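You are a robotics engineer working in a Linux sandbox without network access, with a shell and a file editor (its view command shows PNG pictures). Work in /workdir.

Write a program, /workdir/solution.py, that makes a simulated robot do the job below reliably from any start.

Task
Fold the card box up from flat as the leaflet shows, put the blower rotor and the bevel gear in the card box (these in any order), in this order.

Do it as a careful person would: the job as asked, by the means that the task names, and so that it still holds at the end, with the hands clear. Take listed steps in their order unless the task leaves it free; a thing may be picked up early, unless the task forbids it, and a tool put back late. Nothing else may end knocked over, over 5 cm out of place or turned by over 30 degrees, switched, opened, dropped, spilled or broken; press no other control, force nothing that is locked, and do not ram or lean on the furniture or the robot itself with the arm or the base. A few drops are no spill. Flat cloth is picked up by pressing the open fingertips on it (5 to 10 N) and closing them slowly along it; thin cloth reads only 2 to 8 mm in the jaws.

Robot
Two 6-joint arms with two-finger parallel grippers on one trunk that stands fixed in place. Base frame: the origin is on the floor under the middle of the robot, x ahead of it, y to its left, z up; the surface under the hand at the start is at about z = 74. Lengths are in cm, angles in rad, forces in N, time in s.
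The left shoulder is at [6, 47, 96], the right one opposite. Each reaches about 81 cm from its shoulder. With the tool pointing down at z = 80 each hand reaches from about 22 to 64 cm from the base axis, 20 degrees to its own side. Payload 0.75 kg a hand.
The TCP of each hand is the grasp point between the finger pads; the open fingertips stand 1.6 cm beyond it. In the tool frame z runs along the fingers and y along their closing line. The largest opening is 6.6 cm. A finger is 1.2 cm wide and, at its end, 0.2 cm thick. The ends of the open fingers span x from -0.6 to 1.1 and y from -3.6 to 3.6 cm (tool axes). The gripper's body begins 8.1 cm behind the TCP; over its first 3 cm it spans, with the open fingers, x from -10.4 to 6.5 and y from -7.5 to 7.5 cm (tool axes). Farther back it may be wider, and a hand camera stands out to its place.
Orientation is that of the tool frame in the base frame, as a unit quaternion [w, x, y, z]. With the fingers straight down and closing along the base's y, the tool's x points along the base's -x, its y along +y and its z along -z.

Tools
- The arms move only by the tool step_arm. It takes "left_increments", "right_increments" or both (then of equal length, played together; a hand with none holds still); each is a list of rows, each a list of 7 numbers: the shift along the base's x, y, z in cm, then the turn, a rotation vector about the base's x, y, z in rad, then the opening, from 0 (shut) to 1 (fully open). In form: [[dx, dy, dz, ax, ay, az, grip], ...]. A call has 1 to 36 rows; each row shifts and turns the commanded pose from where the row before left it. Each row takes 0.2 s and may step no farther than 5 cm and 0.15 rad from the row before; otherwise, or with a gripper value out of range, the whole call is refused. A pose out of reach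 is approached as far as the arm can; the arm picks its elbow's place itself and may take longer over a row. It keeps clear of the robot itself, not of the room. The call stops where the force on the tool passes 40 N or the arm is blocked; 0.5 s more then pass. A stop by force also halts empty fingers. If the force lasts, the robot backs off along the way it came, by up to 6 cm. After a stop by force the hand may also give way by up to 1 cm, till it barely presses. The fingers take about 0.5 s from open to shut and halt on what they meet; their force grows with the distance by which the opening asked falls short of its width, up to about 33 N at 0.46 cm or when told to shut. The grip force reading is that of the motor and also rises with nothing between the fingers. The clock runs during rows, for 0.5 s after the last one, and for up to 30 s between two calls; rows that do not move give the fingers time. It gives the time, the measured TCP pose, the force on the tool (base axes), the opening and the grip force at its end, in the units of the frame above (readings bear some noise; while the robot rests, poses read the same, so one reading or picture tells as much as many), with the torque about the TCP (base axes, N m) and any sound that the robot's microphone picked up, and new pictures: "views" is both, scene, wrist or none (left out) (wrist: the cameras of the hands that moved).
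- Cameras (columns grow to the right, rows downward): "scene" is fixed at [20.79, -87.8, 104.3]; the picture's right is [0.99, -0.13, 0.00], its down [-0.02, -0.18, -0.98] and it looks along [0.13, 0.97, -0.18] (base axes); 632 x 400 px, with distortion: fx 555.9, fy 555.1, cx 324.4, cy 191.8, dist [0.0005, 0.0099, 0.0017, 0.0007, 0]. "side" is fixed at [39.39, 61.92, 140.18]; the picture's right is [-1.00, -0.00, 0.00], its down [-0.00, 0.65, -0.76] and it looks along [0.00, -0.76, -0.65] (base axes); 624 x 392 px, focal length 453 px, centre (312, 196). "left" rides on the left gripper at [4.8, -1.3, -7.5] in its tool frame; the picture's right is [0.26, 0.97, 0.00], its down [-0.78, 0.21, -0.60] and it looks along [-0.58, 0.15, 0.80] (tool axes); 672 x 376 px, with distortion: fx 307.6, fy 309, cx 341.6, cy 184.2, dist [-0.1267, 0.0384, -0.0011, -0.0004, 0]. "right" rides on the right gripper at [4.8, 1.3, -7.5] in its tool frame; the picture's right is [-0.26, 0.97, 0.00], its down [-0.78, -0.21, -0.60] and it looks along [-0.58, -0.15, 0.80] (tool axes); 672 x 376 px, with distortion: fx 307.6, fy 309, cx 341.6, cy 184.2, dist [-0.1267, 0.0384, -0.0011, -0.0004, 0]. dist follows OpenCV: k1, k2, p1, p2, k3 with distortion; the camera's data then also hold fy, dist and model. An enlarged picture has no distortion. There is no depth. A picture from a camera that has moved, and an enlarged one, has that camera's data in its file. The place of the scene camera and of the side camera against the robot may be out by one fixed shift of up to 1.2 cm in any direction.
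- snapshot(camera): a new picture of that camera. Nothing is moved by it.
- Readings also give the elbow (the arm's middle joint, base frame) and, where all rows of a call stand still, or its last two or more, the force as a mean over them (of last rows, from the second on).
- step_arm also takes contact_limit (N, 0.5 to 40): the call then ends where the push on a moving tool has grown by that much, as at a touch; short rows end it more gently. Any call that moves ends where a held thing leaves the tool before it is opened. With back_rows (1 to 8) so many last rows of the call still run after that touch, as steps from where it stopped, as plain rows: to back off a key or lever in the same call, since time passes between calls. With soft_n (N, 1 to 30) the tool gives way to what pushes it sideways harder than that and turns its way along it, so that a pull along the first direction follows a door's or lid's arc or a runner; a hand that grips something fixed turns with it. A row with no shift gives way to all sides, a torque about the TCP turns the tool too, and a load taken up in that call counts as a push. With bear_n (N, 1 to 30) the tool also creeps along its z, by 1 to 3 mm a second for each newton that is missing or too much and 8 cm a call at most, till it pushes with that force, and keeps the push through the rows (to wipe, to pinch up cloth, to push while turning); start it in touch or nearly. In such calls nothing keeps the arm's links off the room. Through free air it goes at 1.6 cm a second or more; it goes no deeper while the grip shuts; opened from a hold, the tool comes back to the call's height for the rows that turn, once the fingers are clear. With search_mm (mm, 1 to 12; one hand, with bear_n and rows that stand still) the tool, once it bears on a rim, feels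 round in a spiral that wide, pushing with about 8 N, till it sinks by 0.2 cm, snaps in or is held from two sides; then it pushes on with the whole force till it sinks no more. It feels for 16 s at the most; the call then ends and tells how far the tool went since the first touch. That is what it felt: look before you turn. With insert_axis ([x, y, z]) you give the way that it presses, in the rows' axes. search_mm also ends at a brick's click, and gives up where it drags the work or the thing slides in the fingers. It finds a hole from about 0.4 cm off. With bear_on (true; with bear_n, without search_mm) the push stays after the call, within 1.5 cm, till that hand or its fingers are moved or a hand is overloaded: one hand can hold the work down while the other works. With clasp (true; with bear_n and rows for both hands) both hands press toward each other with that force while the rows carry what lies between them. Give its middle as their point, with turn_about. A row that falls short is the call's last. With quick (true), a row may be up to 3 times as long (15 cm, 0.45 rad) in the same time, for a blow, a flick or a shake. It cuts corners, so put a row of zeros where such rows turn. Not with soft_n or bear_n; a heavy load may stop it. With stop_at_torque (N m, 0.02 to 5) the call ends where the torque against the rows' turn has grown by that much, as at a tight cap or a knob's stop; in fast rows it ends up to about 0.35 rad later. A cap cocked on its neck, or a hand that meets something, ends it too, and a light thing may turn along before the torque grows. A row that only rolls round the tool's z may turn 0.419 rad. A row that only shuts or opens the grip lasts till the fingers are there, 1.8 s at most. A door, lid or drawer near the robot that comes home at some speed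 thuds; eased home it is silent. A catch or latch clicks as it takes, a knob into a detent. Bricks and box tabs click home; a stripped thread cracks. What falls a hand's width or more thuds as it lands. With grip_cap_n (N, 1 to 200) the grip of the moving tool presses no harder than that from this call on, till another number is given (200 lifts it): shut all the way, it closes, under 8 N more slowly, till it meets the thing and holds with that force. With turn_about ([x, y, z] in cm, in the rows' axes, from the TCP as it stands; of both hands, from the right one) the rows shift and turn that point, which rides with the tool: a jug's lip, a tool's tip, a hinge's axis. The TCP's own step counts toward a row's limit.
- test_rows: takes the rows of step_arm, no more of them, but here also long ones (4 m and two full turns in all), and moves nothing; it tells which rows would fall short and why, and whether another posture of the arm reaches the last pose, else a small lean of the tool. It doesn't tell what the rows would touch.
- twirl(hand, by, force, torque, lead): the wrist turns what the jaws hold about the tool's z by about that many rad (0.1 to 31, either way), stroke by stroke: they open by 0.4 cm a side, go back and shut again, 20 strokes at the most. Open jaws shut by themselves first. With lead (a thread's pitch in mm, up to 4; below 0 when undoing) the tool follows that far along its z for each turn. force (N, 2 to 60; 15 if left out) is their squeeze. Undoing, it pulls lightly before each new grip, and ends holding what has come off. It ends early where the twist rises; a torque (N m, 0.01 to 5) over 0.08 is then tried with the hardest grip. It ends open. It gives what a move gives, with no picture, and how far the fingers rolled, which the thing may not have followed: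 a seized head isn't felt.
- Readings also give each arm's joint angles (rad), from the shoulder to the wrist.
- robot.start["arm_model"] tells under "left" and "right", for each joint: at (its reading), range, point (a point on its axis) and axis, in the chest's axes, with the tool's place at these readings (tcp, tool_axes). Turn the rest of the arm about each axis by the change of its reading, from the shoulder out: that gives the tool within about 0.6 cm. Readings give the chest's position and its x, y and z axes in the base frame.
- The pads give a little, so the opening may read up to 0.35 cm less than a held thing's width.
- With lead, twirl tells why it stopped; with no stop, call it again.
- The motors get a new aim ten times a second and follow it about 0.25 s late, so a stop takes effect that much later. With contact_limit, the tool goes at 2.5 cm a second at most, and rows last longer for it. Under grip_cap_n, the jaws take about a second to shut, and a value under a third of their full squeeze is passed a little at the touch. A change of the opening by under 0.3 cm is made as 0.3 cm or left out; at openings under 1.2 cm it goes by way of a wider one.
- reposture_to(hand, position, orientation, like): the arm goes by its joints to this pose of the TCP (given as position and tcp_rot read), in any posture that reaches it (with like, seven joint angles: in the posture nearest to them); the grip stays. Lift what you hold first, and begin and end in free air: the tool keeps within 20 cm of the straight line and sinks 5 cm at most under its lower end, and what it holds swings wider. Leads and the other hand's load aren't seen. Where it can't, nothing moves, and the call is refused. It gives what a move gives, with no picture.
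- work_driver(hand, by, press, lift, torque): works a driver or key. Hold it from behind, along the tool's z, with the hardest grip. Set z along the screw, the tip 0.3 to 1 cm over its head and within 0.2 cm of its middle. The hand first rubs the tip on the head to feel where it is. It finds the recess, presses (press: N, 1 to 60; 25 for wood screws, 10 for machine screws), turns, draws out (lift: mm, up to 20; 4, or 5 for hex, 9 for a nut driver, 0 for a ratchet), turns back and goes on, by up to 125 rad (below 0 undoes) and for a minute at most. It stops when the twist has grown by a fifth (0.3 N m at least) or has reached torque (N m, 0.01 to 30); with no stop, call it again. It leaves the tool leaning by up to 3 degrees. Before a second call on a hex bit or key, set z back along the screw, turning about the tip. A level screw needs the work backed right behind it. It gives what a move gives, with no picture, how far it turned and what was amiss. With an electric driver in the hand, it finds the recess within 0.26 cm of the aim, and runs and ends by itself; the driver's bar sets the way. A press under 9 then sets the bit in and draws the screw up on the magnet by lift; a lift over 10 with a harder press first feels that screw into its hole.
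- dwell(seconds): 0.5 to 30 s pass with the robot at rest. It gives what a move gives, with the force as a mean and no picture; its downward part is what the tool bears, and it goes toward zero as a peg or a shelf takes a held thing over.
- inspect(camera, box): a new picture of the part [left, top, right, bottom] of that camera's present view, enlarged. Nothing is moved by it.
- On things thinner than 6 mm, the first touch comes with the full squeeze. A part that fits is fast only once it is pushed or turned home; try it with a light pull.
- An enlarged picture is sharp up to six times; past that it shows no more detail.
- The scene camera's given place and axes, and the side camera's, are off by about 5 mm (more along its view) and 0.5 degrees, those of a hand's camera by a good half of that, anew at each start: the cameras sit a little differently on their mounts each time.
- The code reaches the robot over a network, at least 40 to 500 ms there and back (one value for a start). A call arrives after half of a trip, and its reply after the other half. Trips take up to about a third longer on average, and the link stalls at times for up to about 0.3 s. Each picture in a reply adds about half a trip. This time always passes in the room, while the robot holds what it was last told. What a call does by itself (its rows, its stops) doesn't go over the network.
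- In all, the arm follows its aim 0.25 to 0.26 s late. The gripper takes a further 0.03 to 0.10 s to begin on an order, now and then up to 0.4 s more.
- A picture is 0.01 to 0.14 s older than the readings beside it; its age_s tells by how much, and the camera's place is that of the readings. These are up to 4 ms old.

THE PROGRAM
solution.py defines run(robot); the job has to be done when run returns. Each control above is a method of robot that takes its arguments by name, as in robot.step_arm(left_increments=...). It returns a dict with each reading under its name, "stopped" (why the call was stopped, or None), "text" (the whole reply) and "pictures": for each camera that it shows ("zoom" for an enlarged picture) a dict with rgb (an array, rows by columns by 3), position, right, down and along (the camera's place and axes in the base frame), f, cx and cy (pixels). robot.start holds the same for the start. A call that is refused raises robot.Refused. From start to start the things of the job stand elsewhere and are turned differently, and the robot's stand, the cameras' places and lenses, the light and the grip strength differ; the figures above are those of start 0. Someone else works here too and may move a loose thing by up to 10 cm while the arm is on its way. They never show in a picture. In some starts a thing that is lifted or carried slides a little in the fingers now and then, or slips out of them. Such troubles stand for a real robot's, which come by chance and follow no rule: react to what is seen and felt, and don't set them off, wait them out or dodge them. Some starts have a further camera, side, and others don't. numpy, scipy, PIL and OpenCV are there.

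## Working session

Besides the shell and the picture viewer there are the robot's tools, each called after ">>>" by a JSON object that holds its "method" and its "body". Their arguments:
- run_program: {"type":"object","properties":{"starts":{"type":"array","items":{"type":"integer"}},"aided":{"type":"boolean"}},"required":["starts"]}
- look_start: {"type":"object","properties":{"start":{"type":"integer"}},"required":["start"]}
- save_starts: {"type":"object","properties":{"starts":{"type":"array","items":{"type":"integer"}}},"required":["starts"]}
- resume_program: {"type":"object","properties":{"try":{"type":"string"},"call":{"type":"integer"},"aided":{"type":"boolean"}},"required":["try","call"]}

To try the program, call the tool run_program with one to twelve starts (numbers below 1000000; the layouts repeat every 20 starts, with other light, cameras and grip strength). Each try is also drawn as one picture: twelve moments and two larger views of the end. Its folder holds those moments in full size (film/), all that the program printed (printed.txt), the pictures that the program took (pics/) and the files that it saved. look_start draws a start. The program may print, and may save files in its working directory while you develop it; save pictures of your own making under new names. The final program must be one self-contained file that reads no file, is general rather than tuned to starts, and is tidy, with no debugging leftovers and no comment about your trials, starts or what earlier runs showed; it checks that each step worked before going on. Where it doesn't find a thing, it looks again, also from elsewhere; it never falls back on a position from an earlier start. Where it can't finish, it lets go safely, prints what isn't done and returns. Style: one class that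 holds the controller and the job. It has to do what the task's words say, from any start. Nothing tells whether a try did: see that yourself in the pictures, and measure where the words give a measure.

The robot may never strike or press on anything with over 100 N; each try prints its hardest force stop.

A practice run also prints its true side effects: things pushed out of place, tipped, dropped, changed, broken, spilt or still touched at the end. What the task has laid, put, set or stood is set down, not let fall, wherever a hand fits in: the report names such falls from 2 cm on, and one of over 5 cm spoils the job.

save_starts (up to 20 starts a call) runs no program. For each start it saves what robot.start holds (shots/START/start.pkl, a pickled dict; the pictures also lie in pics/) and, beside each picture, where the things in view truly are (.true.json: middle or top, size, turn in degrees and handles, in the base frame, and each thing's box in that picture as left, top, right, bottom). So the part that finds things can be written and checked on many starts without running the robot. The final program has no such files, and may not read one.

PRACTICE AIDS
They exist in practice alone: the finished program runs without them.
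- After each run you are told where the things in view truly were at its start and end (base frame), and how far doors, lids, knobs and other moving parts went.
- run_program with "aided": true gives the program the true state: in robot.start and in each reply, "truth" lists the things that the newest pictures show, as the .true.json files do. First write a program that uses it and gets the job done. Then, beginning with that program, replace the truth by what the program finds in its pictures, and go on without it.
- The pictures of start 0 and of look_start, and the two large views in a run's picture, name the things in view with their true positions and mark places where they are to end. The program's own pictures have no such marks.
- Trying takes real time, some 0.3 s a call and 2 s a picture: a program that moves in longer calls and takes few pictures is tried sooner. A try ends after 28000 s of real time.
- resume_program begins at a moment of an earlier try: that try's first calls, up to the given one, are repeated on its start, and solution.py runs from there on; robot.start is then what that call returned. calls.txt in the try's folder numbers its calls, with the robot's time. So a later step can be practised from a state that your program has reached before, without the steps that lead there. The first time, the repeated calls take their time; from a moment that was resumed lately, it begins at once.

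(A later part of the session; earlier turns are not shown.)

```bash
cd /workdir; sed -n 1,430p p3.py
```

```text
# ---- The robot and the job ----

DOWN = np.diag([-1.0, 1.0, -1.0])
NO_PUSH = np.zeros(3)
JOINTS = [0, 1, 3, 4, 5, 6]
PLAY = np.array([4.5, 11.0, 8.5, 2.5, 2.5, 5.5]) * 1e-3  # rad by which friction holds each joint behind its aim
SAG = np.array([0, 0.62, 0, 0.5, 0.4, 0]) * 1e-3  # rad for each cm of level lever
GIVE = 1 / np.array([6500, 28000, 16000, 2500, 2500, 1300])  # rad for each N cm
MOST_LEAD = np.array([1.1, 1.1, 1.1, 0.022, 0.022, 0.022])
WALL_LENGTH, WALL_MOMENT = 6.25, 30.0
WALLS, EARS = (1, -1), ((-1, 1), (1, 1), (-1, -1), (1, -1))
PLACES = dict(zip(PARTS, ((0, 1.5), (0, -4.0))))
WORST_MATCH = 0.1
UPRIGHT = 74  # the least angle at which a long wall may be left
FIRST_DOUBT, LATER_DOUBT = (0, 0, 0.5, 4, 4, 4), (0, 0, 0.25, 1.3, 1.3, 0.5)  # of a hand's place and turn
NEAR, FAR = 32.5, 39.0  # the box's x for work at its back and at its front
FIRM = 25  # what a holding hand should read: its push and its joints' friction
STATIONS = ((28, 26, -8), (28, 4, -28)), ((36, 16, -18), (25, 10, -22)), ((30, 32, -6), (30, 8, -34))
NEAREST = 27.5  # the least x for a pressing hand, for the trunk's sake


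def other(hand):
    return HANDS[hand == "left"]


def own_side(hand):
    return 1 if hand == "left" else -1


def hand_at(end):
    return HANDS[end < 0]


def flap(end, *values):
    return {outer(end) + k: value for k, value in enumerate(values)}


class BoxJob:
    """A step that does not work raises RuntimeError; the hands are then cleared and the scene is looked at afresh."""

    def __init__(self, robot):
        self.robot = robot
        self.reading = robot.start
        self.aim, self.grip, self.push, self.sense, self.ahead = {}, {}, {}, {}, {}
        self.offset, self.twist, self.doubt, self.camera, self.white = {}, {}, {}, {}, {}
        self.home = {hand: self.joints(hand) for hand in HANDS}
        for hand in HANDS:
            self.aim[hand] = self.read(hand)
            self.grip[hand], self.push[hand], self.sense[hand] = 1.0, NO_PUSH, np.zeros(6)
            self.ahead[hand] = self.lead(hand, self.joints(hand))
            self.offset[hand], self.twist[hand], self.doubt[hand] = np.zeros(3), np.eye(3), FIRST_DOUBT
            view = make_view(robot.start["pictures"][hand])
            axes = self.read(hand)[1].T @ view.axes
            self.camera[hand] = find_mount(view, np.array([4.8, -1.3 * own_side(hand), -7.5]), axes, self.opening(hand)), axes
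        self.box, self.angles, self.parts = np.zeros(3), np.zeros(13), {}
        self.pinching, self.misses, self.clicks, self.tries = None, 0, collections.Counter(), collections.Counter()
        self.carried, self.lean, self.foot = None, 0, 0.0
        self.seen, self.squared, self.locked, self.packed = False, False, set(), set()

    # ---- Where things are ----

    def read(self, hand):
        return np.array(self.reading[hand + "_position"], float), from_quaternion(self.reading[hand + "_tcp_rot"])

    def corrected(self, hand, pose):
        return pose[0] + pose[1] @ TIP + self.offset[hand], self.twist[hand] @ pose[1]

    def pose(self, hand):
        """The point between the fingertips and the tool's axes, as they truly are."""
        return self.corrected(hand, self.read(hand))

    def target(self, hand):
        """The same for the pose that the hand was last sent to."""
        return self.corrected(hand, self.aim[hand])

    def opening(self, hand):
        return float(self.reading[hand + "_opening"])

    def force(self, hand):
        return np.array(self.reading[hand + "_ft_force"], float)

    def frame(self):
        return turn(EZ, self.box[2])

    def world(self, point):
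        return self.frame() @ np.asarray(point, float) + [self.box[0], self.box[1], TABLE]

    def local(self, point):
        return self.frame().T @ (point - [self.box[0], self.box[1], TABLE])

    def changed(self, changes):
        angles = self.angles.copy()
        angles[list(changes)] = list(changes.values())
        return angles

    def on_panel(self, index, point, changes):
        """Where a point of the flat blank is, in the box's frame, with these creases' angles changed."""
        rotations, shifts = place_panels((0, 0, 0), self.changed(changes))
        return rotations[index] @ point + shifts[index] - TABLE * EZ

    def on_flap(self, end, rise, roll, distance):
        """A point on the underside of an end flap's last panel, with the flap raised and its top rolled by these angles."""
        return self.on_panel(outer(end) + 2, [0, distance * end, 0], flap(end, rise, roll / 2, roll / 2))

    def tool(self, yaw=0.0, lean_x=0.0, lean_y=0.0, swing=0.0):
        """Tool axes: fingers down, turned by yaw, the wrist tipped toward the box's +x and +y, all of it turned by swing."""
        return self.frame() @ turn(EZ, swing) @ turn(EY, lean_x) @ turn(EX, -lean_y) @ turn(EZ, yaw) @ DOWN

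    def by_finger(self, point, axes, side, opening=OPEN):
        """Where the hand must be for the lowest corner of its finger on this side to be at a point of the box's frame."""
        across = axes[:, 1] * np.sign(axes[:, 1] @ self.frame() @ side)
        return self.world(point) + 0.5 * abs(axes[2, 0]) * EZ - across * opening / 2

    def station(self, x=NEAR, raised=False):
        """A pose for the box at this x, so far left that its right end stays off the tray round the parts."""
        reach, least = (12.3, 7) if -1 in self.locked else (13.5, 10) if raised or self.angles[outer(-1)] > 35 else (25, 17)
        a, b = self.parts.values()
        along = unit(a - b)
        tray = np.vstack([np.linspace(a + 5 * along, b - 5 * along, 19) + s * np.cross(along, EZ) for s in (-4.5, 0, 4.5)])
        return np.array([x, max([least] + [y + reach for y in tray[abs(tray[:, 0] - x) < 8.3, 1]]), 0.0])

    # ---- The arms ----

    def joints(self, hand):
        return np.array(self.reading[hand + "_joint angles"], float)[JOINTS]

    def chain(self, hand, joints):
        """The TCP, the tool's axes and the Jacobian at these joint angles."""
        model = self.robot.start["arm_model"][hand]
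        rotation, shift = np.array(self.reading["chest axes"]).T, np.array(self.reading["chest position"], float)
        points, axes = [], []
        for k, angle in zip(JOINTS, joints):
            point, axis = np.array(model["point"][k]), unit(model["axis"][k])
            points.append(rotation @ point + shift)
            axes.append(rotation @ axis)
            r = from_rotvec(axis * (angle - model["at"][k]))
            shift, rotation = shift + rotation @ (point - r @ point), rotation @ r
        position = rotation @ model["tcp"] + shift
        return position, rotation @ np.transpose(model["tool_axes"]), np.c_[np.cross(axes, position - points), axes].T

    def solve(self, hand, joints, position, axes, rounds=2):
        for _ in range(rounds):
            now, now_axes, jacobian = self.chain(hand, joints)
            weighted = jacobian * [[1], [1], [1], [20], [20], [20]]
            miss = np.r_[position - now, 20 * rotvec(axes @ now_axes.T)]
            joints = joints + np.clip(np.linalg.solve(weighted.T @ weighted + 0.5 * np.eye(6), weighted.T @ miss), -0.4, 0.4)
        return joints

    def reaches(self, hand, point, axes, margin=0.04):
        """Whether the arm can take this pose with its joints inside their ranges and the elbow still bent."""
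        axes = self.twist[hand].T @ axes
        position = point - self.offset[hand] - axes @ TIP
        joints = self.home[hand]
        start, start_axes, _ = self.chain(hand, joints)
        swing = rotvec(axes @ start_axes.T)
        for t in np.linspace(1 / 8, 1, 8):
            joints = self.solve(hand, joints, start + (position - start) * t, from_rotvec(swing * t) @ start_axes, 3)
        low, high = np.array(self.robot.start["arm_model"][hand]["range"])[JOINTS].T
        return (np.linalg.norm(self.chain(hand, joints)[0] - position) < 0.1
                and (joints > low + margin).all() and (joints < high - margin).all())

    def first_reachable(self, hand, points, choices):
        """The first of these sets of arguments of tool() with which the hand reaches all these points of the box's frame."""
        for choice in choices:
            if all(self.reaches(hand, self.world(point), self.tool(*choice)) for point in points):
                log(' axes', hand, choice)  #D
                return choice
        log(' unreachable', hand, points, choices[0], self.box)  #D
        raise RuntimeError("the work lies out of reach")

    def lead(self, hand, joints):
        """How far the command must lie from a pose, given the joints' friction and sag and the wanted push."""
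        position, axes, jacobian = self.chain(hand, joints)
        load = jacobian.T @ np.r_[self.push[hand], np.cross(axes @ TIP, self.push[hand])]
        ahead, ahead_axes, _ = self.chain(hand, joints + PLAY * self.sense[hand] + SAG * jacobian[2] + GIVE * load)
        return np.r_[ahead - position, rotvec(ahead_axes @ axes.T)]

    def rows(self, hand, path):
        """Command rows that take a hand along a list of (TCP, tool axes, grip, push)."""
        position, axes = self.aim[hand]
        joints = self.solve(hand, self.joints(hand), position, axes)
        rows = []
        for next_position, next_axes, self.grip[hand], self.push[hand] in path:
            before, joints = joints, self.solve(hand, joints, next_position, next_axes)
            self.sense[hand] = np.clip(self.sense[hand] + (joints - before) / 0.0015, -1, 1)
            lead = self.ahead[hand] + np.clip(self.lead(hand, joints) - self.ahead[hand], -MOST_LEAD, MOST_LEAD)
            swing = from_rotvec(lead[3:]) @ next_axes @ axes.T @ from_rotvec(-self.ahead[hand][3:])
            shift = next_position - position + lead[:3] - self.ahead[hand][:3]
            rows.append([*map(float, shift), *map(float, rotvec(swing)), self.grip[hand]])
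            position, axes, self.ahead[hand] = next_position, next_axes, lead
        self.aim[hand] = position, axes
        return rows

    def take(self, reply):
        self.reading = reply
        self.clicks[1 if self.locked else -1] += sum(line.count("click") for line in reply["text"].splitlines() if line.startswith("heard"))
        self.heard(reply)  #D

    def move(self, speed=3.0, spin=0.11, rebase=True, **ways):
        """Send hands through lists of (fingertip point, tool axes, grip, push); None or nothing keeps what was."""
        options = {k: ways.pop(k) for k in list(ways) if k not in HANDS}
        paths = {hand: [] for hand in ways}
        state = {hand: (*self.target(hand), self.grip[hand], self.push[hand]) for hand in ways}
        for leg in range(max(map(len, ways.values()))):
            goals = {hand: [old if new is None else new for old, new in itertools.zip_longest(state[hand], way[min(leg, len(way) - 1)])]
                     for hand, way in ways.items()}
            swings = {hand: rotvec(goals[hand][1] @ state[hand][1].T) for hand in ways}
            count = max(math.ceil(max(np.linalg.norm(goals[hand][0] - state[hand][0]) / speed, np.linalg.norm(swings[hand]) / spin,
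                                      np.linalg.norm(goals[hand][3] - state[hand][3]) / 6, 1)) for hand in ways)
            for hand, t in itertools.product(ways, np.arange(1, count + 1) / count):
                (point, axes, _, push), goal = state[hand], goals[hand]
                axes = self.twist[hand].T @ from_rotvec(swings[hand] * t) @ axes
                position = point + (goal[0] - point) * t - self.offset[hand] - axes @ TIP
                paths[hand].append((position, axes, float(np.clip(goal[2], 0, 1)), push + (goal[3] - push) * t))
            state = goals
        for first in range(0, max(map(len, paths.values())), 36):
            rows = {hand + "_increments": self.rows(hand, path[first:first + 36]) for hand, path in paths.items()}
            self.take(self.robot.step_arm(**rows, **options))
            self.trail(rows)  #D
            if self.reading["stopped"]:
                for hand in HANDS:
                    self.push[hand], self.aim[hand] = NO_PUSH, self.read(hand)
                    self.ahead[hand] = self.lead(hand, self.joints(hand))
                raise RuntimeError("a move was stopped")
        miss = max(np.linalg.norm(self.aim[hand][0] - self.read(hand)[0]) for hand in ways)
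        if rebase:
            self.aim.update({hand: self.read(hand) for hand in ways})
        if miss > 1.5 and "short by" in self.reading["text"]:
            raise RuntimeError("a pose was out of reach")

    def go(self, hand, point=None, axes=None, grip=None, push=None, **options):
        self.move(**{hand: [(point, axes, grip, push)]}, **options)

    def keep(self, seconds):
        """Hold a fold: the longer a crease is held, the less it springs back."""
        self.take(self.robot.dwell(seconds=seconds))

    def anchor(self, hand, axes=1):
        """Take the place where a pressing hand has stuck as its aim, along these axes. Returns how far off it was."""
        miss = (self.pose(hand)[0] - self.target(hand)[0]) * axes
        self.aim[hand] = self.aim[hand][0] + miss, self.aim[hand][1]
        self.ahead[hand] = self.ahead[hand] - np.r_[miss, 0, 0, 0]
        return np.linalg.norm(miss)

    def settle(self, hand, point, axes):
        """Go to a pose in free air, and correct what is left."""
        for _ in range(3):
            now, now_axes = self.pose(hand)
            if np.linalg.norm(point - now) < 0.15 and np.linalg.norm(rotvec(axes @ now_axes.T)) < 0.01:
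                return
            self.go(hand, point, axes)

    def travel(self, hand, point, axes, grip, height=12):
        """Up, across and down."""
        if self.pinching == hand:
            self.pinching = None
            self.move(**{hand: [(None, None, 0.45, NO_PUSH), (), ()]})
        start, start_axes = self.target(hand)
        high = [np.r_[p[:2], max(p[2], TABLE + height)] for p in (start, point)]
        halfway = [((high[0] + high[1]) / 2, DOWN)] if np.linalg.norm(rotvec(axes @ start_axes.T)) > 2.2 else []
        self.move(**{hand: [(None, None, None, NO_PUSH), (high[0],), *halfway, (high[1], axes, grip), (point,)]})

    def withdraw(self, hand, distance):
        """Lift a hand off the box and take it at least this far from the box's middle, to its own side."""
        side, now = own_side(hand), self.local(self.pose(hand)[0])
        if now[1] * side < distance - 2 or now[2] < 12:
            self.travel(hand, self.world([0, distance * side, 16]), self.tool(90 * side, 0, 15 * side), 1)

    # ---- Looking ----

    def hand_view(self, hand):
        reply = self.robot.snapshot(camera=hand)
        self.heard(reply)  #D
        view = make_view(reply["pictures"][hand], self.white.get(hand, (1, 1, 1)))
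        mount_view(view, *self.pose(hand), *self.camera[hand], self.opening(hand))
        view.hand, view.offset, view.twist = hand, self.offset[hand], self.twist[hand]
        if hand not in self.white:
            self.white[hand] = table_colour(view)
            sort_colours(view, view.rgb / np.float32(self.white[hand]))
        return view

    def match(self, view, guesses, box_sd, loose):
        """Fit the box's pose, the loose creases' angles and the hand's own error to a view.

        Each guess is a pose and some changed angles; the one that suits the picture best is returned.
        """
        angle_sd = np.zeros(13)
        angle_sd[list(loose)] = list(loose.values())
        fits = [fit_box(view, pose, self.changed(changes), box_sd, angle_sd, self.doubt[view.hand]) for pose, changes in guesses]
        self.matched(view, box_sd, angle_sd, guesses, fits)  #D
        return min(fits, key=lambda fit: fit.cost)

    def adopt(self, fit):
        if fit.wrong > WORST_MATCH:
            raise RuntimeError("the box does not look as it should")
        hand = fit.view.hand
        self.box, self.angles, self.offset[hand], self.twist[hand] = fit.box, fit.angles, fit.view.offset, fit.view.twist
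        if fit.edges > 80:
            self.doubt[hand] = LATER_DOUBT

    def look(self, hand, box_sd=(0.7, 0.7, 2), loose=None, guesses=({},)):
        self.offset[hand] = self.offset[hand] / 2
        self.adopt(self.match(self.hand_view(hand), [(self.box, guess) for guess in guesses], box_sd, loose or {}))

    def view_end(self, end, side, loose, guesses=({},)):
        """Look at one end of the box from above."""
        hand = hand_at(end)
        for y, lean in itertools.product((8, 11, 14), range(12, 37, 4)):
            spot, axes = self.world([3 * side, y * end, 17]), self.tool(90 * end, 0, lean * end)
            if self.reaches(hand, spot - 1.5 * end * EY, axes):
                break
        self.travel(hand, spot, axes, 1)
        self.look(hand, (1, 1, 3), loose, guesses)

    def clear_hands(self):
        """Let go of the box and draw both hands back. A part in the hand is kept."""
        if self.carried and self.opening("right") < 2.5:
            self.carried = None
        self.pinching = None
        for hand in HANDS:
            point, axes = self.target(hand)
            if point[2] < TABLE + 14:
                grip = None if self.carried and hand == "right" else max(self.grip[hand], 0.45)
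                high = point + (TABLE + 16 - point[2]) * unit(EZ - axes[:, 2])
                self.move(**{hand: [(None, None, None, NO_PUSH), (point + 0.3 * EZ, None, grip), (), (high,)]})

    def views_from(self, *stations):
        """Pictures from high over the table, with the hands at each of these (x, left y, right y)."""
        views = {hand: [] for hand in HANDS}
        for x, *ys in stations:
            grips = 1, None if self.carried else 1
            self.move(**{hand: [(np.array([x, y, TABLE + 26]), turn(EY, 20) @ DOWN, grip)] for hand, y, grip in zip(HANDS, ys, grips)})
            for hand in HANDS:
                views[hand].append(self.hand_view(hand))
        return views["left"], views["right"]

    def survey(self):
        """Find the box, the state of its folds and the parts."""
        self.clear_hands()
        self.misses += 1
        left, right = self.views_from(*STATIONS[(self.misses - 1) % len(STATIONS)])
        loose = {index: 5 for index in range(1, 13) if abs(self.angles[index]) > 10}
        guesses = [(pose, state) for state in self.states() for pose in search_box(left, self.changed(state))]
        fits = [self.match(view, guesses, (5, 5, 20), loose) for view in left]
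        if self.angles[wall(1)] < 62 and all(fit.wrong < WORST_MATCH and fit.edges > 80 for fit in fits):
            align_fits(fits)
            self.doubt["right"] = FIRST_DOUBT
            log(' aligned', fits[0].box - self.tbox() if self.T else 0, np.degrees(rotvec(fits[0].view.twist)))  #D
        self.adopt(min(fits, key=lambda fit: fit.wrong - fit.edges / 2000))
        fits += [self.match(view, [(self.box, {})], (0, 0, 0), {}) for view in right]
        trust = [(fit.wrong < WORST_MATCH) * min(fit.edges / 100, 1) for fit in fits]
        if max(trust[2:]) > 0.4:
            self.adopt(fits[2 + np.argmax(trust[2:])])
        views = [fit.view if share > 0.4 else view for view, fit, share in zip(left + right, fits, trust)]
        for name in PARTS:
            if name not in self.packed and name != self.carried:
                found = [(*find_part(view, name), share) for view, share in zip(views, trust)]
                score, place, _ = max(found, key=lambda sight: (sight[0] > 0.6, sight[0] + sight[2] / 4))
                log(' part', name, score, place, self.T.get(name, {}).get('centre'))  #D
                if score > 0.6:
                    self.parts[name] = place
                elif name not in self.parts or len(self.locked) == 2:
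                    raise RuntimeError(f"the {name} is not in sight")
        self.seen, self.misses = True, 0

    def states(self):
        """The ways in which the step that is under way may have left the creases."""
        for side in WALLS:
            if self.angles[wall(side)] < 62:
                return [{}] + [{wall(side): angle} for angle in (50, 85) if self.angles[wall(side)] > 10]
        for side, end in EARS:
            if self.angles[ear(side, end)] < 62:
                return [{ear(side, end): angle} for angle in (-5, 40, 80)]
        for end in sorted({-1, 1} - self.locked):
            return [flap(end, *angles) for angles in ((0, 0, 0), (20, 5, 0), (50, 24, 3), (52, 56, 37), (90, 85, 95))]
        return [{}]

    # ---- Holding and shifting the card ----

    def pressing_spot(self, hand, spots, least, goal):
        """The first of these spots, and a lean away from the other hand, with which a hand can press now and at the goal."""
        s = own_side(hand)
        for (x, y), more in itertools.product(spots, range(0, 38 - least, 3)):
            axes = turn(EZ, 2 * more * s) @ turn(EX, -(least + more) * s) @ turn(EZ, (90 - 2 * more) * s) @ DOWN
            places = self.world([x, y, 0]), turn(EZ, goal[2]) @ [x, y, 0] + [*goal[:2], TABLE]
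            if all(place[0] > NEAREST and self.reaches(hand, place + d, axes) for place in places for d in (EX - 3 * EZ, 7 * EZ)):
                log(' hover', hand, (x, y), least + more)  #D
                return x, y, axes
        log(' unreachable', hand, spots, self.box)  #D
        raise RuntimeError("the card lies out of reach")

    def hover(self, hand, x, y, axes, grip=0.0):
        """Bring a hand to just over a spot on the card."""
        self.travel(hand, self.world([x, y, 0]) - 10 * axes[:, 2], axes, 1, 9)
        self.look(hand)
        self.move(**{hand: [(self.by_finger([x, y, 7], axes, EX, 0), axes, grip)]})
        self.go(hand, self.by_finger([x, y, 1.3], axes, EX, 0))

    def bear(self, newtons, *hands):
        """From just over the card, put the fingertips down and keep them pressing."""
        self.move(rebase=False, **{hand: [(self.target(hand)[0] - 0.9 * EZ,), (None, None, None, -newtons * EZ)] for hand in hands})
        for _ in range(3):
            if max([self.anchor(hand, EZ) for hand in hands]) < 0.1:
                break
            self.move(rebase=False, **{hand: [()] for hand in hands})

    def brace(self, against=NO_PUSH):
        """The next leg for the holding right hand: it bears against the other hand's push, and keeps pressing firmly."""
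        force = self.force("right")
        lack = np.clip(min(FIRM - force[2], 33 - np.linalg.norm(force)), -7, 7)
        return None, None, None, np.r_[-against[:2], np.clip(self.push["right"][2] - 0.7 * lack, -32, -8)]

    def hold(self, spot, grip=0.0):
        """Press the card firmly down at this spot with the right hand."""
        now = self.local(self.pose("right")[0])
        if np.linalg.norm(now[:2] - spot) > 2 or now[2] > 1.5 or self.force("right")[2] < 8 or not self.push["right"].any():
            self.withdraw("left", 12)
            self.hover("right", *self.pressing_spot("right", [spot, np.add(spot, (0, -0.9))], 28, self.box), grip)
            self.bear(14, "right")
        for _ in range(4):
            if abs(FIRM - self.force("right")[2]) < 2.5:
                break
            self.move(rebase=False, right=[self.brace()])
        self.show('right', 'hold %s' % self.push['right'])  #D

    def slide_blank(self):
        """Slide and turn the blank under both hands' fingertips, till it lies across in front of the robot."""
        goal = self.station()
        for hand in HANDS:
            spots = [(x, y * own_side(hand)) for y in (14, 20, 8) for x in (0, 5, -2.5, -5)]
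```

```bash
cd /workdir; sed -n 430,900p p3.py
```

```text
            spots = [(x, y * own_side(hand)) for y in (14, 20, 8) for x in (0, 5, -2.5, -5)]
            spots += [(11, 8 * own_side(hand))] * int(self.angles[wall(1)] < 10)
            self.hover(hand, *self.pressing_spot(hand, spots, 13, goal))
        self.bear(10, *HANDS)
        spots = {hand: self.local(self.pose(hand)[0]) for hand in HANDS}
        start, change, ways = self.box, goal - self.box, {hand: [] for hand in HANDS}
        overshoot = np.r_[0.7 * unit(change[:2]), 0.15 * change[2] + np.clip(change[2], -2, 2)]  # the soft arms lag
        for t in np.linspace(0, 1, 5):
            self.box = start + t * (change + overshoot)
            for hand in HANDS:
                ways[hand].append(self.world(spots[hand]) * [1, 1, 0] + self.target(hand)[0] * EZ)
        self.seen = False
        self.move(speed=0.9, rebase=False, **{
            hand: [(b, None, None, 3.3 * unit(b - a) - 10 * EZ) for a, b in zip(way, way[1:])] + [(), (None, None, None, -10 * EZ)]
            for hand, way in ways.items()})
        for hand in HANDS:
            self.anchor(hand)

    def pinch_wall(self, hand):
        """Take the back wall between the fingers, upright."""
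        if self.pinching == hand and self.opening(hand) > 0.08:
            return
        s = own_side(hand)
        spot = np.array([6.85, 3.5 * s, 3.2])
        self.withdraw(other(hand), 22)
        choice = self.first_reachable(hand, [spot, spot + 9 * EZ], [(90 * s, 1, lean * s) for lean in range(18, 35, 4)])
        self.travel(hand, self.world(spot + [-2, 0, 9]), self.tool(*choice), 1)
        self.look(hand, (1, 1, 3), {wall(side): 2 for side in WALLS if self.angles[wall(side)] > 10})
        axes = self.tool(*choice)
        self.pinching = hand
        self.move(**{hand: [(self.world(spot) - 5 * axes[:, 2], axes, 0.6), (self.world(spot),)]})
        self.move(rebase=False, grip_cap_n=200, **{hand: [(None, None, 0), ()]})
        self.anchor(hand)
        self.show(hand, 'pinched')  #D
        if self.opening(hand) < 0.08:
            raise RuntimeError("the fingers missed the wall")

    def carry(self, hand, goal):
        """Slide and turn the box to this pose by the wall that the hand pinches, and keep it down on the table."""
        if np.linalg.norm((goal - self.box) * [1, 1, 0.3]) > 1.7:
            (point, axes), spot, frame = self.target(hand), self.local(self.pose(hand)[0]), self.frame()
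            self.box = np.array(goal, float)
            there = np.r_[self.world(spot)[:2], point[2]], self.frame() @ frame.T @ axes
            self.move(speed=1.5, spin=0.06, rebase=False, **{hand: [(None, None, None, NO_PUSH), there]})
        self.go(hand, push=-7 * EZ, rebase=False)
        self.show(hand, 'carried')  #D

    def straighten(self, x):
        """Take a partly folded box by its back wall and set it straight in front of the robot, at this x."""
        self.pinch_wall("left")
        self.carry("left", self.station(x))
        self.view_end(1, 0, {})

    # ---- The long walls ----

    def wall_tool(self, side, points, yaw, lean_x, lean_y):
        return self.first_reachable("left", points, [(yaw - less, lean_x * side, lean_y + more) for more in (0, 10) for less in (0, 10, 20)])

    def open_wall(self, side):
        """Catch a flat wall's edge with a finger's lowest corner and turn it up, so that it springs back to a gap over the table."""
        self.hold((0.5 * side, -13.5), grip=1)
        choice = self.wall_tool(side, [[10.2 * side, -9.3, 1], [6 * side, -9.3, 4], [11 * side, -9.3, 7]], 90 + 13 * side, 7, 8)

        def at(radius, height):
            return self.by_finger([(6.65 + radius) * side, -9.3, height], self.tool(*choice), side * EX)

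        self.travel("left", at(WALL_LENGTH - 1, 8), self.tool(*choice), 1, 9)
        self.look("left", (1, 1, 3), {wall(side): 2}, [{}, {wall(side): 22}][:self.tries["open_wall", side]])
        if self.angles[wall(side)] > 12:
            return
        self.angles[wall(side)] = 0
        axes, inward = self.tool(*choice), self.frame() @ [-side, -0.3, 0]  # toward the holding hand, so that the card does not turn
        self.go("left", at(WALL_LENGTH + 0.45, 3), axes)
        self.settle("left", at(WALL_LENGTH + 0.45, 0.6), axes)
        self.move(rebase=False, left=[(at(WALL_LENGTH + 0.45, 0), axes), (None, None, None, -7 * EZ)])
        floor = (self.pose("left")[0] - at(0, 0))[2]
        self.show('left', 'down %.2f' % floor)  #D
        way = [(at(WALL_LENGTH, floor), None, None, n * inward - d * EZ) for n, d in ((4, 8), (8, 8), (9, 6), (9, 3.5), (9, 1))]
        for a in (2, 5, 9, 14, 20, 26, 32, 38, 44, 50, 56):
            radial, tangent = inward * cos(a) - EZ * sin(a), inward * sin(a) + EZ * cos(a)
            way.append((at(WALL_LENGTH * cos(a), floor + WALL_LENGTH * sin(a)), None, None,
                        9 * min(1, 1.35 - a / 80) * radial + 3 * min(a / 10, 1) * tangent))
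        for step in way:
            self.move(rebase=False, left=[step], right=[self.brace(0.65 * step[3])])
            self.miss('left')  #D
        self.move(rebase=False, right=[self.brace()],
                  left=[(at(WALL_LENGTH + 1, WALL_LENGTH * sin(56)), None, None, NO_PUSH), (at(WALL_LENGTH + 1.5, 7),)])
        self.aim["left"] = self.read("left")
        self.look("left", (0.7, 0.7, 3), {wall(side): 8}, [{wall(side): a} for a in (2, 14, 26)])
        if self.angles[wall(side)] < 10:
            self.angles[wall(side)] = min(self.angles[wall(side)], 2)

    def raise_wall(self, side):
        """Put one finger under a wall's raised edge and carry the wall well past upright, from where it springs back."""
        index = wall(side)
        self.hold((-1.2 * side, -9.2))
        choice = self.wall_tool(side, [[10.5 * side, -2.5, 1], [3 * side, -2.5, 6], [-1.5 * side, -2.5, 2]], 90, 12.5 + 1.5 * side, 12)

        def carrying(a, gap=-0.25):
            if a > 75:
                radius, height = (WALL_LENGTH - 1.35) * cos(a) + 0.15 * sin(a), (WALL_LENGTH - 1.35) * sin(a) - 0.15 * cos(a)
            else:
                below = min(1.35, WALL_LENGTH * sin(a) - 0.15)
                radius, height = WALL_LENGTH * cos(a) - below * 0.25 + gap, WALL_LENGTH * sin(a) - below
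            return self.by_finger([(6.65 + radius) * side, -2.5, HALF_CARD + height], self.tool(*choice), side * EX)

        def bend(angles, shares):
            inward, held = self.frame() @ [-side, -0.45, 0], self.pose("right")[0]
            pushes = [share * (WALL_MOMENT / (WALL_LENGTH - 1.35 * (a > 75)) * (EZ * cos(a) + inward * sin(a)) + 3 * max(cos(1.3 * a), 0) * inward)
                      for a, share in zip(angles, shares)]
            self.move(speed=1.2, rebase=False, left=[(carrying(a), None, None, push) for a, push in zip(angles, pushes)],
                      right=[self.brace(0.7 * push) for push in pushes])
            self.box[:2] += (self.pose("right")[0] - held)[:2]
            self.miss('left')  #D

        self.travel("left", carrying(self.angles[index], 0.8) + 7 * EZ, self.tool(*choice), 1, 7)
        self.look("left", loose={index: 3}, guesses=[{}, {index: 1}])
        start = self.angles[index]
        if not 10 < start < UPRIGHT:
            return
        beside = carrying(start, np.interp(start, (30, 70), (0.8, 1.8)))
        self.go("left", beside + 3 * EZ, self.tool(*choice))
        self.settle("left", beside, self.tool(*choice))
        for part in np.array_split(np.linspace(start, 145, 18), 6):
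            bend(part, np.minimum((part - start) / 20, 1))
        self.keep(14)
        self.miss('left')  #D
        bend(np.linspace(145, 87, 7), np.linspace(0.8, 0, 7))
        self.move(left=[(carrying(75, 1), None, None, NO_PUSH), (carrying(75, 1) + 4 * EZ,), (self.world([0, 1, 13]),)])
        ears = [ear(side, end) for end in (-1, 1)]
        self.look("left", (1, 1, 4), {index: 6, **dict.fromkeys(ears, 3)}, [{}, {index: 60}, {index: 85, **dict.fromkeys(ears, -8)}])

    def square_walls(self, end):
        """Set the long walls, which sag outward as their ears are folded, upright again: one hand pinches, the other pushes."""
        hand, holder = hand_at(end), hand_at(-end)
        self.pinch_wall(holder)
        self.carry(holder, self.station())
        self.view_end(end, -1, {wall(side): 4 for side in WALLS})
        axes = self.tool(*self.first_reachable(hand, [[-3, 7 * end, 3], [-6, 7 * end, 9]], [(90 * end, 0, lean * end) for lean in range(18, 40, 3)]))
        start, stop = (self.by_finger([x, 7 * end, 4], axes, -EX) for x in (-9.2, -6.75))
        self.travel(hand, start, axes, 1, 9)
        self.go(hand, stop, push=1.5 * self.frame() @ EX, speed=1, rebase=False)
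        self.keep(2)
        self.miss(hand)  #D
        self.move(**{hand: [((start + stop) / 2, None, None, NO_PUSH), (start + 5 * EZ,)]})
        self.angles, self.squared = self.changed({wall(side): 86 for side in WALLS}), True

    # ---- The ears ----

    def fold_ear(self, side, end, peak=136):
        """Push an ear round its crease with one fingertip, low down and near its end, so that its wall stays put."""
        hand, index = hand_at(end), ear(side, end)
        if end > 0:
            self.hold((1.2, -9.2))
        else:
            self.pinch_wall("left")
            self.carry("left", self.station((NEAR if side > 0 else FAR) - 1.2))
        self.view_end(end, side, {wall(1): 4, wall(-1): 4, ear(1, end): 5, ear(-1, end): 5})

        def arc(angle):
            reach = np.interp(angle, (0, 70), (5.0, 4.35))
            return self.on_panel(index, [8.2 * side, (10.5 + reach) * end, 0], {index: angle, wall(side): 85})

        def at(angle, opening, newtons):
            axes = self.tool(choice[0], side * np.interp(angle, (20, 110), (8, -12)), *choice[2:])
            push = newtons * self.frame() @ unit(arc(angle + 1) - arc(angle))
            return self.by_finger(arc(angle), axes, side * EX, opening), axes, opening / OPEN, push

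        def ahead(angle):
            return at(angle, np.interp(angle, (0, 50, 90, 112), (5, 2.4, 2.4, 0)), 2 * (angle > -10))

        swings = [(lean, (lean - 12) * (side < 0)) for lean in range(12, 41, 4)]
        choice = self.first_reachable(hand, [arc(90), arc(peak) + [0.6, -end, 0]],
                                      [((90 - swing) * end, -12 * side, lean * end, swing * end) for lean, swing in swings])
        start, axes, grip, _ = ahead(-28)
        self.travel(hand, start + 7 * EZ, axes, grip)
        self.go(hand, start, speed=2)
        for part in np.array_split(np.linspace(-16, peak, 16), 4):
            self.move(rebase=False, **{hand: [ahead(a) for a in part]})
            self.miss(hand)  #D
        self.keep(10)
        self.move(**{hand: [at(a, 0, 0) for a in np.linspace(peak - 15, 65, 5)]})
        self.view_end(end, side, {wall(side): 4, index: 8}, [{index: a} for a in (0, 45, 85)])

    # ---- The end walls ----

    def view_flap(self, end, *guesses):
        self.view_end(end, 0, {**flap(end, 5, 6, 6), ear(1, end): 4, ear(-1, end): 4}, [flap(end, *guess) for guess in guesses])

    def crease_flap(self, end):
        """Lift the box a little by its wall, put a finger under an end flap, raise the flap and bend its top over."""
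        hand, holder, choice = hand_at(end), hand_at(-end), (0, 0, 35 * end)
        self.pinch_wall(holder)
        self.carry(holder, self.station())
        held = self.target(holder)[0]

        def at(point):
            return self.by_finger(point + 3 * EX, self.tool(*choice), end * EY), self.tool(*choice), 1

        def carrying(rise, roll):
            slope = max(rise + roll, 55)
            return self.on_flap(end, rise, roll, 23.77) - 2 * np.array([0, end * cos(slope), sin(slope)])

        def bend(states, newtons, shift=0.0):
            way, back, grip = [], [], self.target(holder)[0]
            for k, state in enumerate(states, 1):
                self.box[1] += shift / len(states)
                push = newtons * self.frame() @ unit(carrying(*np.add(state, 1)) - carrying(*state))
                way.append((*at(carrying(*state)), push))
                back.append((grip + shift * k / len(states) * EY, None, None, -7 * EZ - 0.8 * push * [1, 1, 0]))
            self.move(speed=1.5, rebase=False, **{hand: way, holder: back})
            self.miss(hand)  #D

        self.view_flap(end, self.angles[outer(end):][:3])
        edge = self.on_panel(outer(end) + 2, [0, 23.77 * end, 0], {})
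        lift = max(5 - edge[2], 0)
        outside, under = (edge + [0, y * end, lift - 2.8] for y in (1.4, -1.8))
        self.travel(hand, *at(outside + [0, 1.5 * end, 6]), 10)
        self.go(holder, held + lift * EZ, push=NO_PUSH, speed=1.5)
        self.show(holder, 'lifted')  #D
        self.go(hand, *at(outside), speed=2)
        self.go(hand, *at(under), speed=1)
        self.miss(hand)  #D
        steps = np.linspace(0, 1, 9)[1:]
        self.move(rebase=False, **{hand: [(*at(under + t * (carrying(30, 0) - under)), 1.5 * t * EZ) for t in steps],
                                   holder: [(held + lift * (1 - t) * EZ, None, None, -7 * t * EZ) for t in steps]})
        self.miss(hand)  #D
        bend(((38, 4), (48, 8)), 2.5)
        guesses = [(self.box, flap(end, *guess)) for guess in ((0, 0, 0), (50, 8, 7))]
        if self.match(self.hand_view(hand), guesses, (0.7, 0.7, 2), flap(end, 6, 5, 5)).angles[outer(end)] < 25:
            raise RuntimeError("the finger did not get under the flap")
        bend(((58, 13), (68, 20)), 2.5, self.station(raised=True)[1] - self.box[1])
        bend(((78, 30), (85, 43), (88, 58), (88, 72)), 2.5)
        self.keep(5)
        bend(((78, 62), (64, 50), (50, 38), (42, 28)), 0)
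        self.go(hand, self.world([0, 17 * end, 15]))
        self.view_flap(end, (0, 0, 0), (18, 3, 0), (50, 24, 3))

    def roll_flap(self, end):
        """Push an end flap over the ears with the inner finger, then pinch the doubled wall and push its tabs home."""
        hand, holder = hand_at(end), hand_at(-end)
        self.pinch_wall(holder)
        self.carry(holder, self.station())
        self.view_flap(end, self.angles[outer(end):][:3])
        axes = self.tool(*self.first_reachable(hand, [[0, 8 * end, 7], [0, 9 * end, 0]], [(0, 0, lean * end) for lean in (3, 6)]))

        def at(point, opening=OPEN):
            return self.by_finger(point, axes, -end * EY, opening), axes, opening / OPEN

        def face(rise, roll):
            return self.on_flap(end, rise, roll, 22.0)

        def pushing(rise, roll):
            opening = OPEN if roll < 105 else np.interp(roll, (105, 170), (12.5, 11.3)) - face(rise, roll)[1] * end
            return (*at(face(rise, roll), min(opening, OPEN)), 4 * self.frame() @ unit(face(rise, roll + 1) - face(rise, roll)))

        edge = self.on_panel(outer(end) + 2, [0, 23.77 * end, HALF_CARD], {})
        if self.angles[outer(end) + 2] < 60:
            outside = np.array([0, (max(edge[1] * end, 14) + 1.8) * end, edge[2] - 1.6])
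            self.travel(hand, *at(outside + 4.6 * EZ), 15)
            self.go(hand, *at(outside))
            for states in (((55, 50), (63, 64), (70, 78), (78, 88)), ((83, 96), (86, 104), (87, 114), (87, 124)),
                           ((87, 134), (87, 144), (88, 154), (88, 164))):
                self.move(speed=1.0, rebase=False, **{hand: [pushing(*state) for state in states]})
                self.miss(hand)  #D
        else:
            self.travel(hand, self.world([0, 10.2 * end, 8]), axes, 0.7)
        self.lock_tabs(end, axes)

    def lock_tabs(self, end, axes):
        """Pinch an end wall low down till it is shut, then drag its inner side down so that the tabs drop into their slots."""
        hand = hand_at(end)
        for x in (0, -3, 3, 0, -2):
            self.go(hand, self.world([x, 10.3 * end, 1.4]), axes, 3.6 / OPEN, NO_PUSH, speed=1.5, grip_cap_n=200)
            self.move(rebase=False, **{hand: [(None, None, 0), (), (), ()]})
            self.show(hand, 'shut')  #D
            self.anchor(hand)
            middle = self.pose(hand)[0]
            if self.opening(hand) < 1.25:
                self.move(rebase=False, grip_cap_n=10, **{hand: [(), (None, None, None, -10 * EZ), (middle - 0.4 * EZ,), ()]})
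                self.show(hand, 'down')  #D
                self.anchor(hand)
            self.move(**{hand: [(None, None, None, -2 * EZ), (), (None, None, 3.6 / OPEN), (), (), (middle, None, None, NO_PUSH)]})
            if self.clicks[end] >= 2:
                break
        self.move(grip_cap_n=200, **{hand: [(None, None, 0.7), (self.world([0, 9.5 * end, 11]),)]})
        if self.clicks[end]:
            top = self.local(middle) * EY + [0, -0.55 * end, 6.7]
            axes = self.tool(*self.first_reachable(hand, [top - EZ, top + 4 * EZ],
                                                   [(yaw * end, 0, lean * end) for yaw in (90, 75, 60) for lean in (4, 8)]))
            self.go(hand, self.world(top + 2.5 * EZ), axes, 0)
            self.settle(hand, self.world(top + 0.8 * EZ), axes)
            self.bear(16, hand)
            self.show(hand, 'top')  #D
        self.view_flap(end, (50, 24, 3), (52, 56, 37), (90, 85, 95))
        if self.angles[outer(end) + 2] < 60:
            self.squared, self.clicks[end] = False, 0
        elif self.clicks[end] or self.tries["roll_flap", end] > 2:
            self.locked.add(end)
            self.angles = self.changed({**flap(end, 90, 85, 95), ear(1, end): 90, ear(-1, end): 90})

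    # ---- The parts ----

    def part_tool(self, name):
        """Tool axes for taking a part and for setting it down; they differ by a turn about the vertical only."""
        spot = [*PLACES[name], 0]
        _, _, lean = self.first_reachable("right", [spot, spot + 10 * EZ], [(-90, 0, -lean) for lean in range(15, 29, 4)])
        place = self.local(self.parts[name]) * [1, 1, 0]
        swings = (0, 30, 60, 90) if self.parts[name][0] > NEAREST + 3 else (90, 70)
        return self.tool(*self.first_reachable("right", [place, place + 9 * EZ], [(-90, 0, lean, swing) for swing in swings])), lean

    def pick_part(self, name):
        self.withdraw("left", 22)
        axes, self.lean = self.part_tool(name)
        for height in (14, 7, 7):
            aim = self.parts[name] + 1.5 * EZ - (height - 1.5) / -axes[2, 2] * axes[:, 2]
            self.travel("right", aim, axes, 1, 0 if np.linalg.norm(self.pose("right")[0] - aim) < 9 else 14)
            score, place = find_part(self.hand_view("right"), name)
            log(' part', name, score, place, self.T.get(name, {}).get('centre')); self.save_view()  #D
            if score < 0.6:
                raise RuntimeError(f"the {name} is not where it was")
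            moved, self.parts[name] = np.linalg.norm(place - self.parts[name]), place
            if height < 10 and moved < 1.2:
                break
        self.go("right", place + 4 * EZ, axes, 6.1 / OPEN)
        self.settle("right", place + 3.6 * EZ, axes)
        self.go("right", place + 0.1 * EZ, speed=1.2)
        touch = self.pose("right")[0]
        self.show('right', 'touch %s' % (touch - place))  #D
        if touch[2] > TABLE + 1.25:
            raise RuntimeError(f"a finger has landed on something beside the {name}")
        self.go("right", np.r_[place[:2], touch[2] + 0.2])
        self.carried = name
        self.move(grip_cap_n=20, right=[(None, None, 0), (), (), (), (), ()])
        self.show('right', 'gripped %s' % (self.pose('right')[0] - place))  #D
        self.foot = self.pose("right")[0][2] - TABLE
        self.go("right", place + 4 * EZ, speed=1.5)
        self.zoom('side', place, 10)  #D
        if self.opening("right") < 2.5:
            raise RuntimeError(f"the {name} was not caught")

    def place_part(self, name):
        x, y = PLACES[name]
        self.travel("right", self.world([0, -11, 13]), self.tool(-90, 0, self.lean), None, 12)
        self.look("right", (1, 1, 3))
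        axes = self.tool(-90, 0, self.lean)
        self.go("right", self.world([x, y, 10]), axes)
        self.go("right", self.world([x, y, self.foot + 1]), speed=1.5)
        if self.opening("right") < 2.5:
            raise RuntimeError(f"the {name} has slipped out")
        self.go("right", self.world([x, y, self.foot - 0.4]), speed=0.5)
        self.show('right', 'set')  #D
        self.carried = None
        self.move(grip_cap_n=200, right=[(None, None, (self.opening("right") + 1.1) / OPEN), (), ()])
        self.move(speed=2, right=[(self.world([x, y, 10]),), (self.world([x, y - 2, 13]), None, 1)])
        score, place = find_part(self.hand_view("right"), name)
        log(' part', name, score, place, self.T.get(name, {}).get('centre')); self.save_view()  #D
        if score < 0.5 or (abs(self.local(place)[:2]) > [5, 8.5]).any():
            raise RuntimeError(f"the {name} is not in the box")
        self.packed.add(name)

    # ---- The whole job ----

    def placing(self, x, slack=1.0):
        """The step that brings the box to this x, if it is not there."""
        off = abs(self.box - self.station(x)) / slack
        if self.angles[wall(1)] < 62:
            return (self.slide_blank,) if (off > [2.5, 2.5, 10]).any() else None
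        return (self.straighten, x) if (off > [1.7, 2.5, 9]).any() else None

    def next_step(self):
        """The first step that is not done yet, as a method and its arguments."""
        for side in WALLS:
            angle = self.angles[wall(side)]
            if angle < UPRIGHT and max(self.angles[ear(side, end)] for end in (-1, 1)) < 30:
                return self.placing(NEAR if side > 0 else FAR) or (self.open_wall if angle < 10 else self.raise_wall, side)
        for side, end in EARS:
            if self.angles[ear(side, end)] < 62:
                return (end > 0 and self.placing(FAR)) or (self.fold_ear, side, end)
        for end in (-1, 1):
            if end not in self.locked:
                method = self.square_walls if not self.squared else self.crease_flap if self.angles[outer(end)] < 35 else self.roll_flap
                return (end > 0 and self.placing(NEAR, 2)) or (method, end)
        for name in PARTS:
            if name not in self.packed:
                return self.placing(NEAR, 2) or (self.place_part if self.carried == name else self.pick_part, name)
        return None

    def work(self):
        """Do step after step. Returns why the job could not be finished, or None."""
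        trouble = "a step would not work"
        while True:
            step = self.next_step() if self.seen else (self.survey,)
            if step is None:
                return None
            name = step[0].__name__, *step[1:]
            self.tries[name] += 1
            if self.tries[name] > {"survey": 24, "straighten": 10}.get(name[0], 6):
                return trouble
            self.mark(step)  #D
            try:
                step[0](*step[1:])
            except (RuntimeError, self.robot.Refused) as error:
                self.failed(error)  #D
                trouble, self.seen = str(error), False

    def finish(self, trouble):
        """Set down what is still held, take the hands away and say how far the job got."""
        for _ in range(3):
            try:
                if self.carried and self.opening("right") > 2.5:
                    self.travel("right", self.parts[self.carried] + self.foot * EZ, self.pose("right")[1], None)
                self.carried = None
                self.clear_hands()
                self.move(**{hand: [(np.array([30, 26 * own_side(hand), TABLE + 24]), DOWN, 1)] for hand in HANDS})
                break
            except (RuntimeError, self.robot.Refused):
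                continue
        left = ["the box is not fully folded"] * (len(self.locked) < 2)
        left += [f"the {name} is not in the box" for name in PARTS if name not in self.packed]
        print(f"Not done: {'; '.join(left)} ({trouble})." if left else "The box is folded and both parts are in it.")


def run(robot):
    job = BoxJob(robot)
    job.finish(job.work())
```

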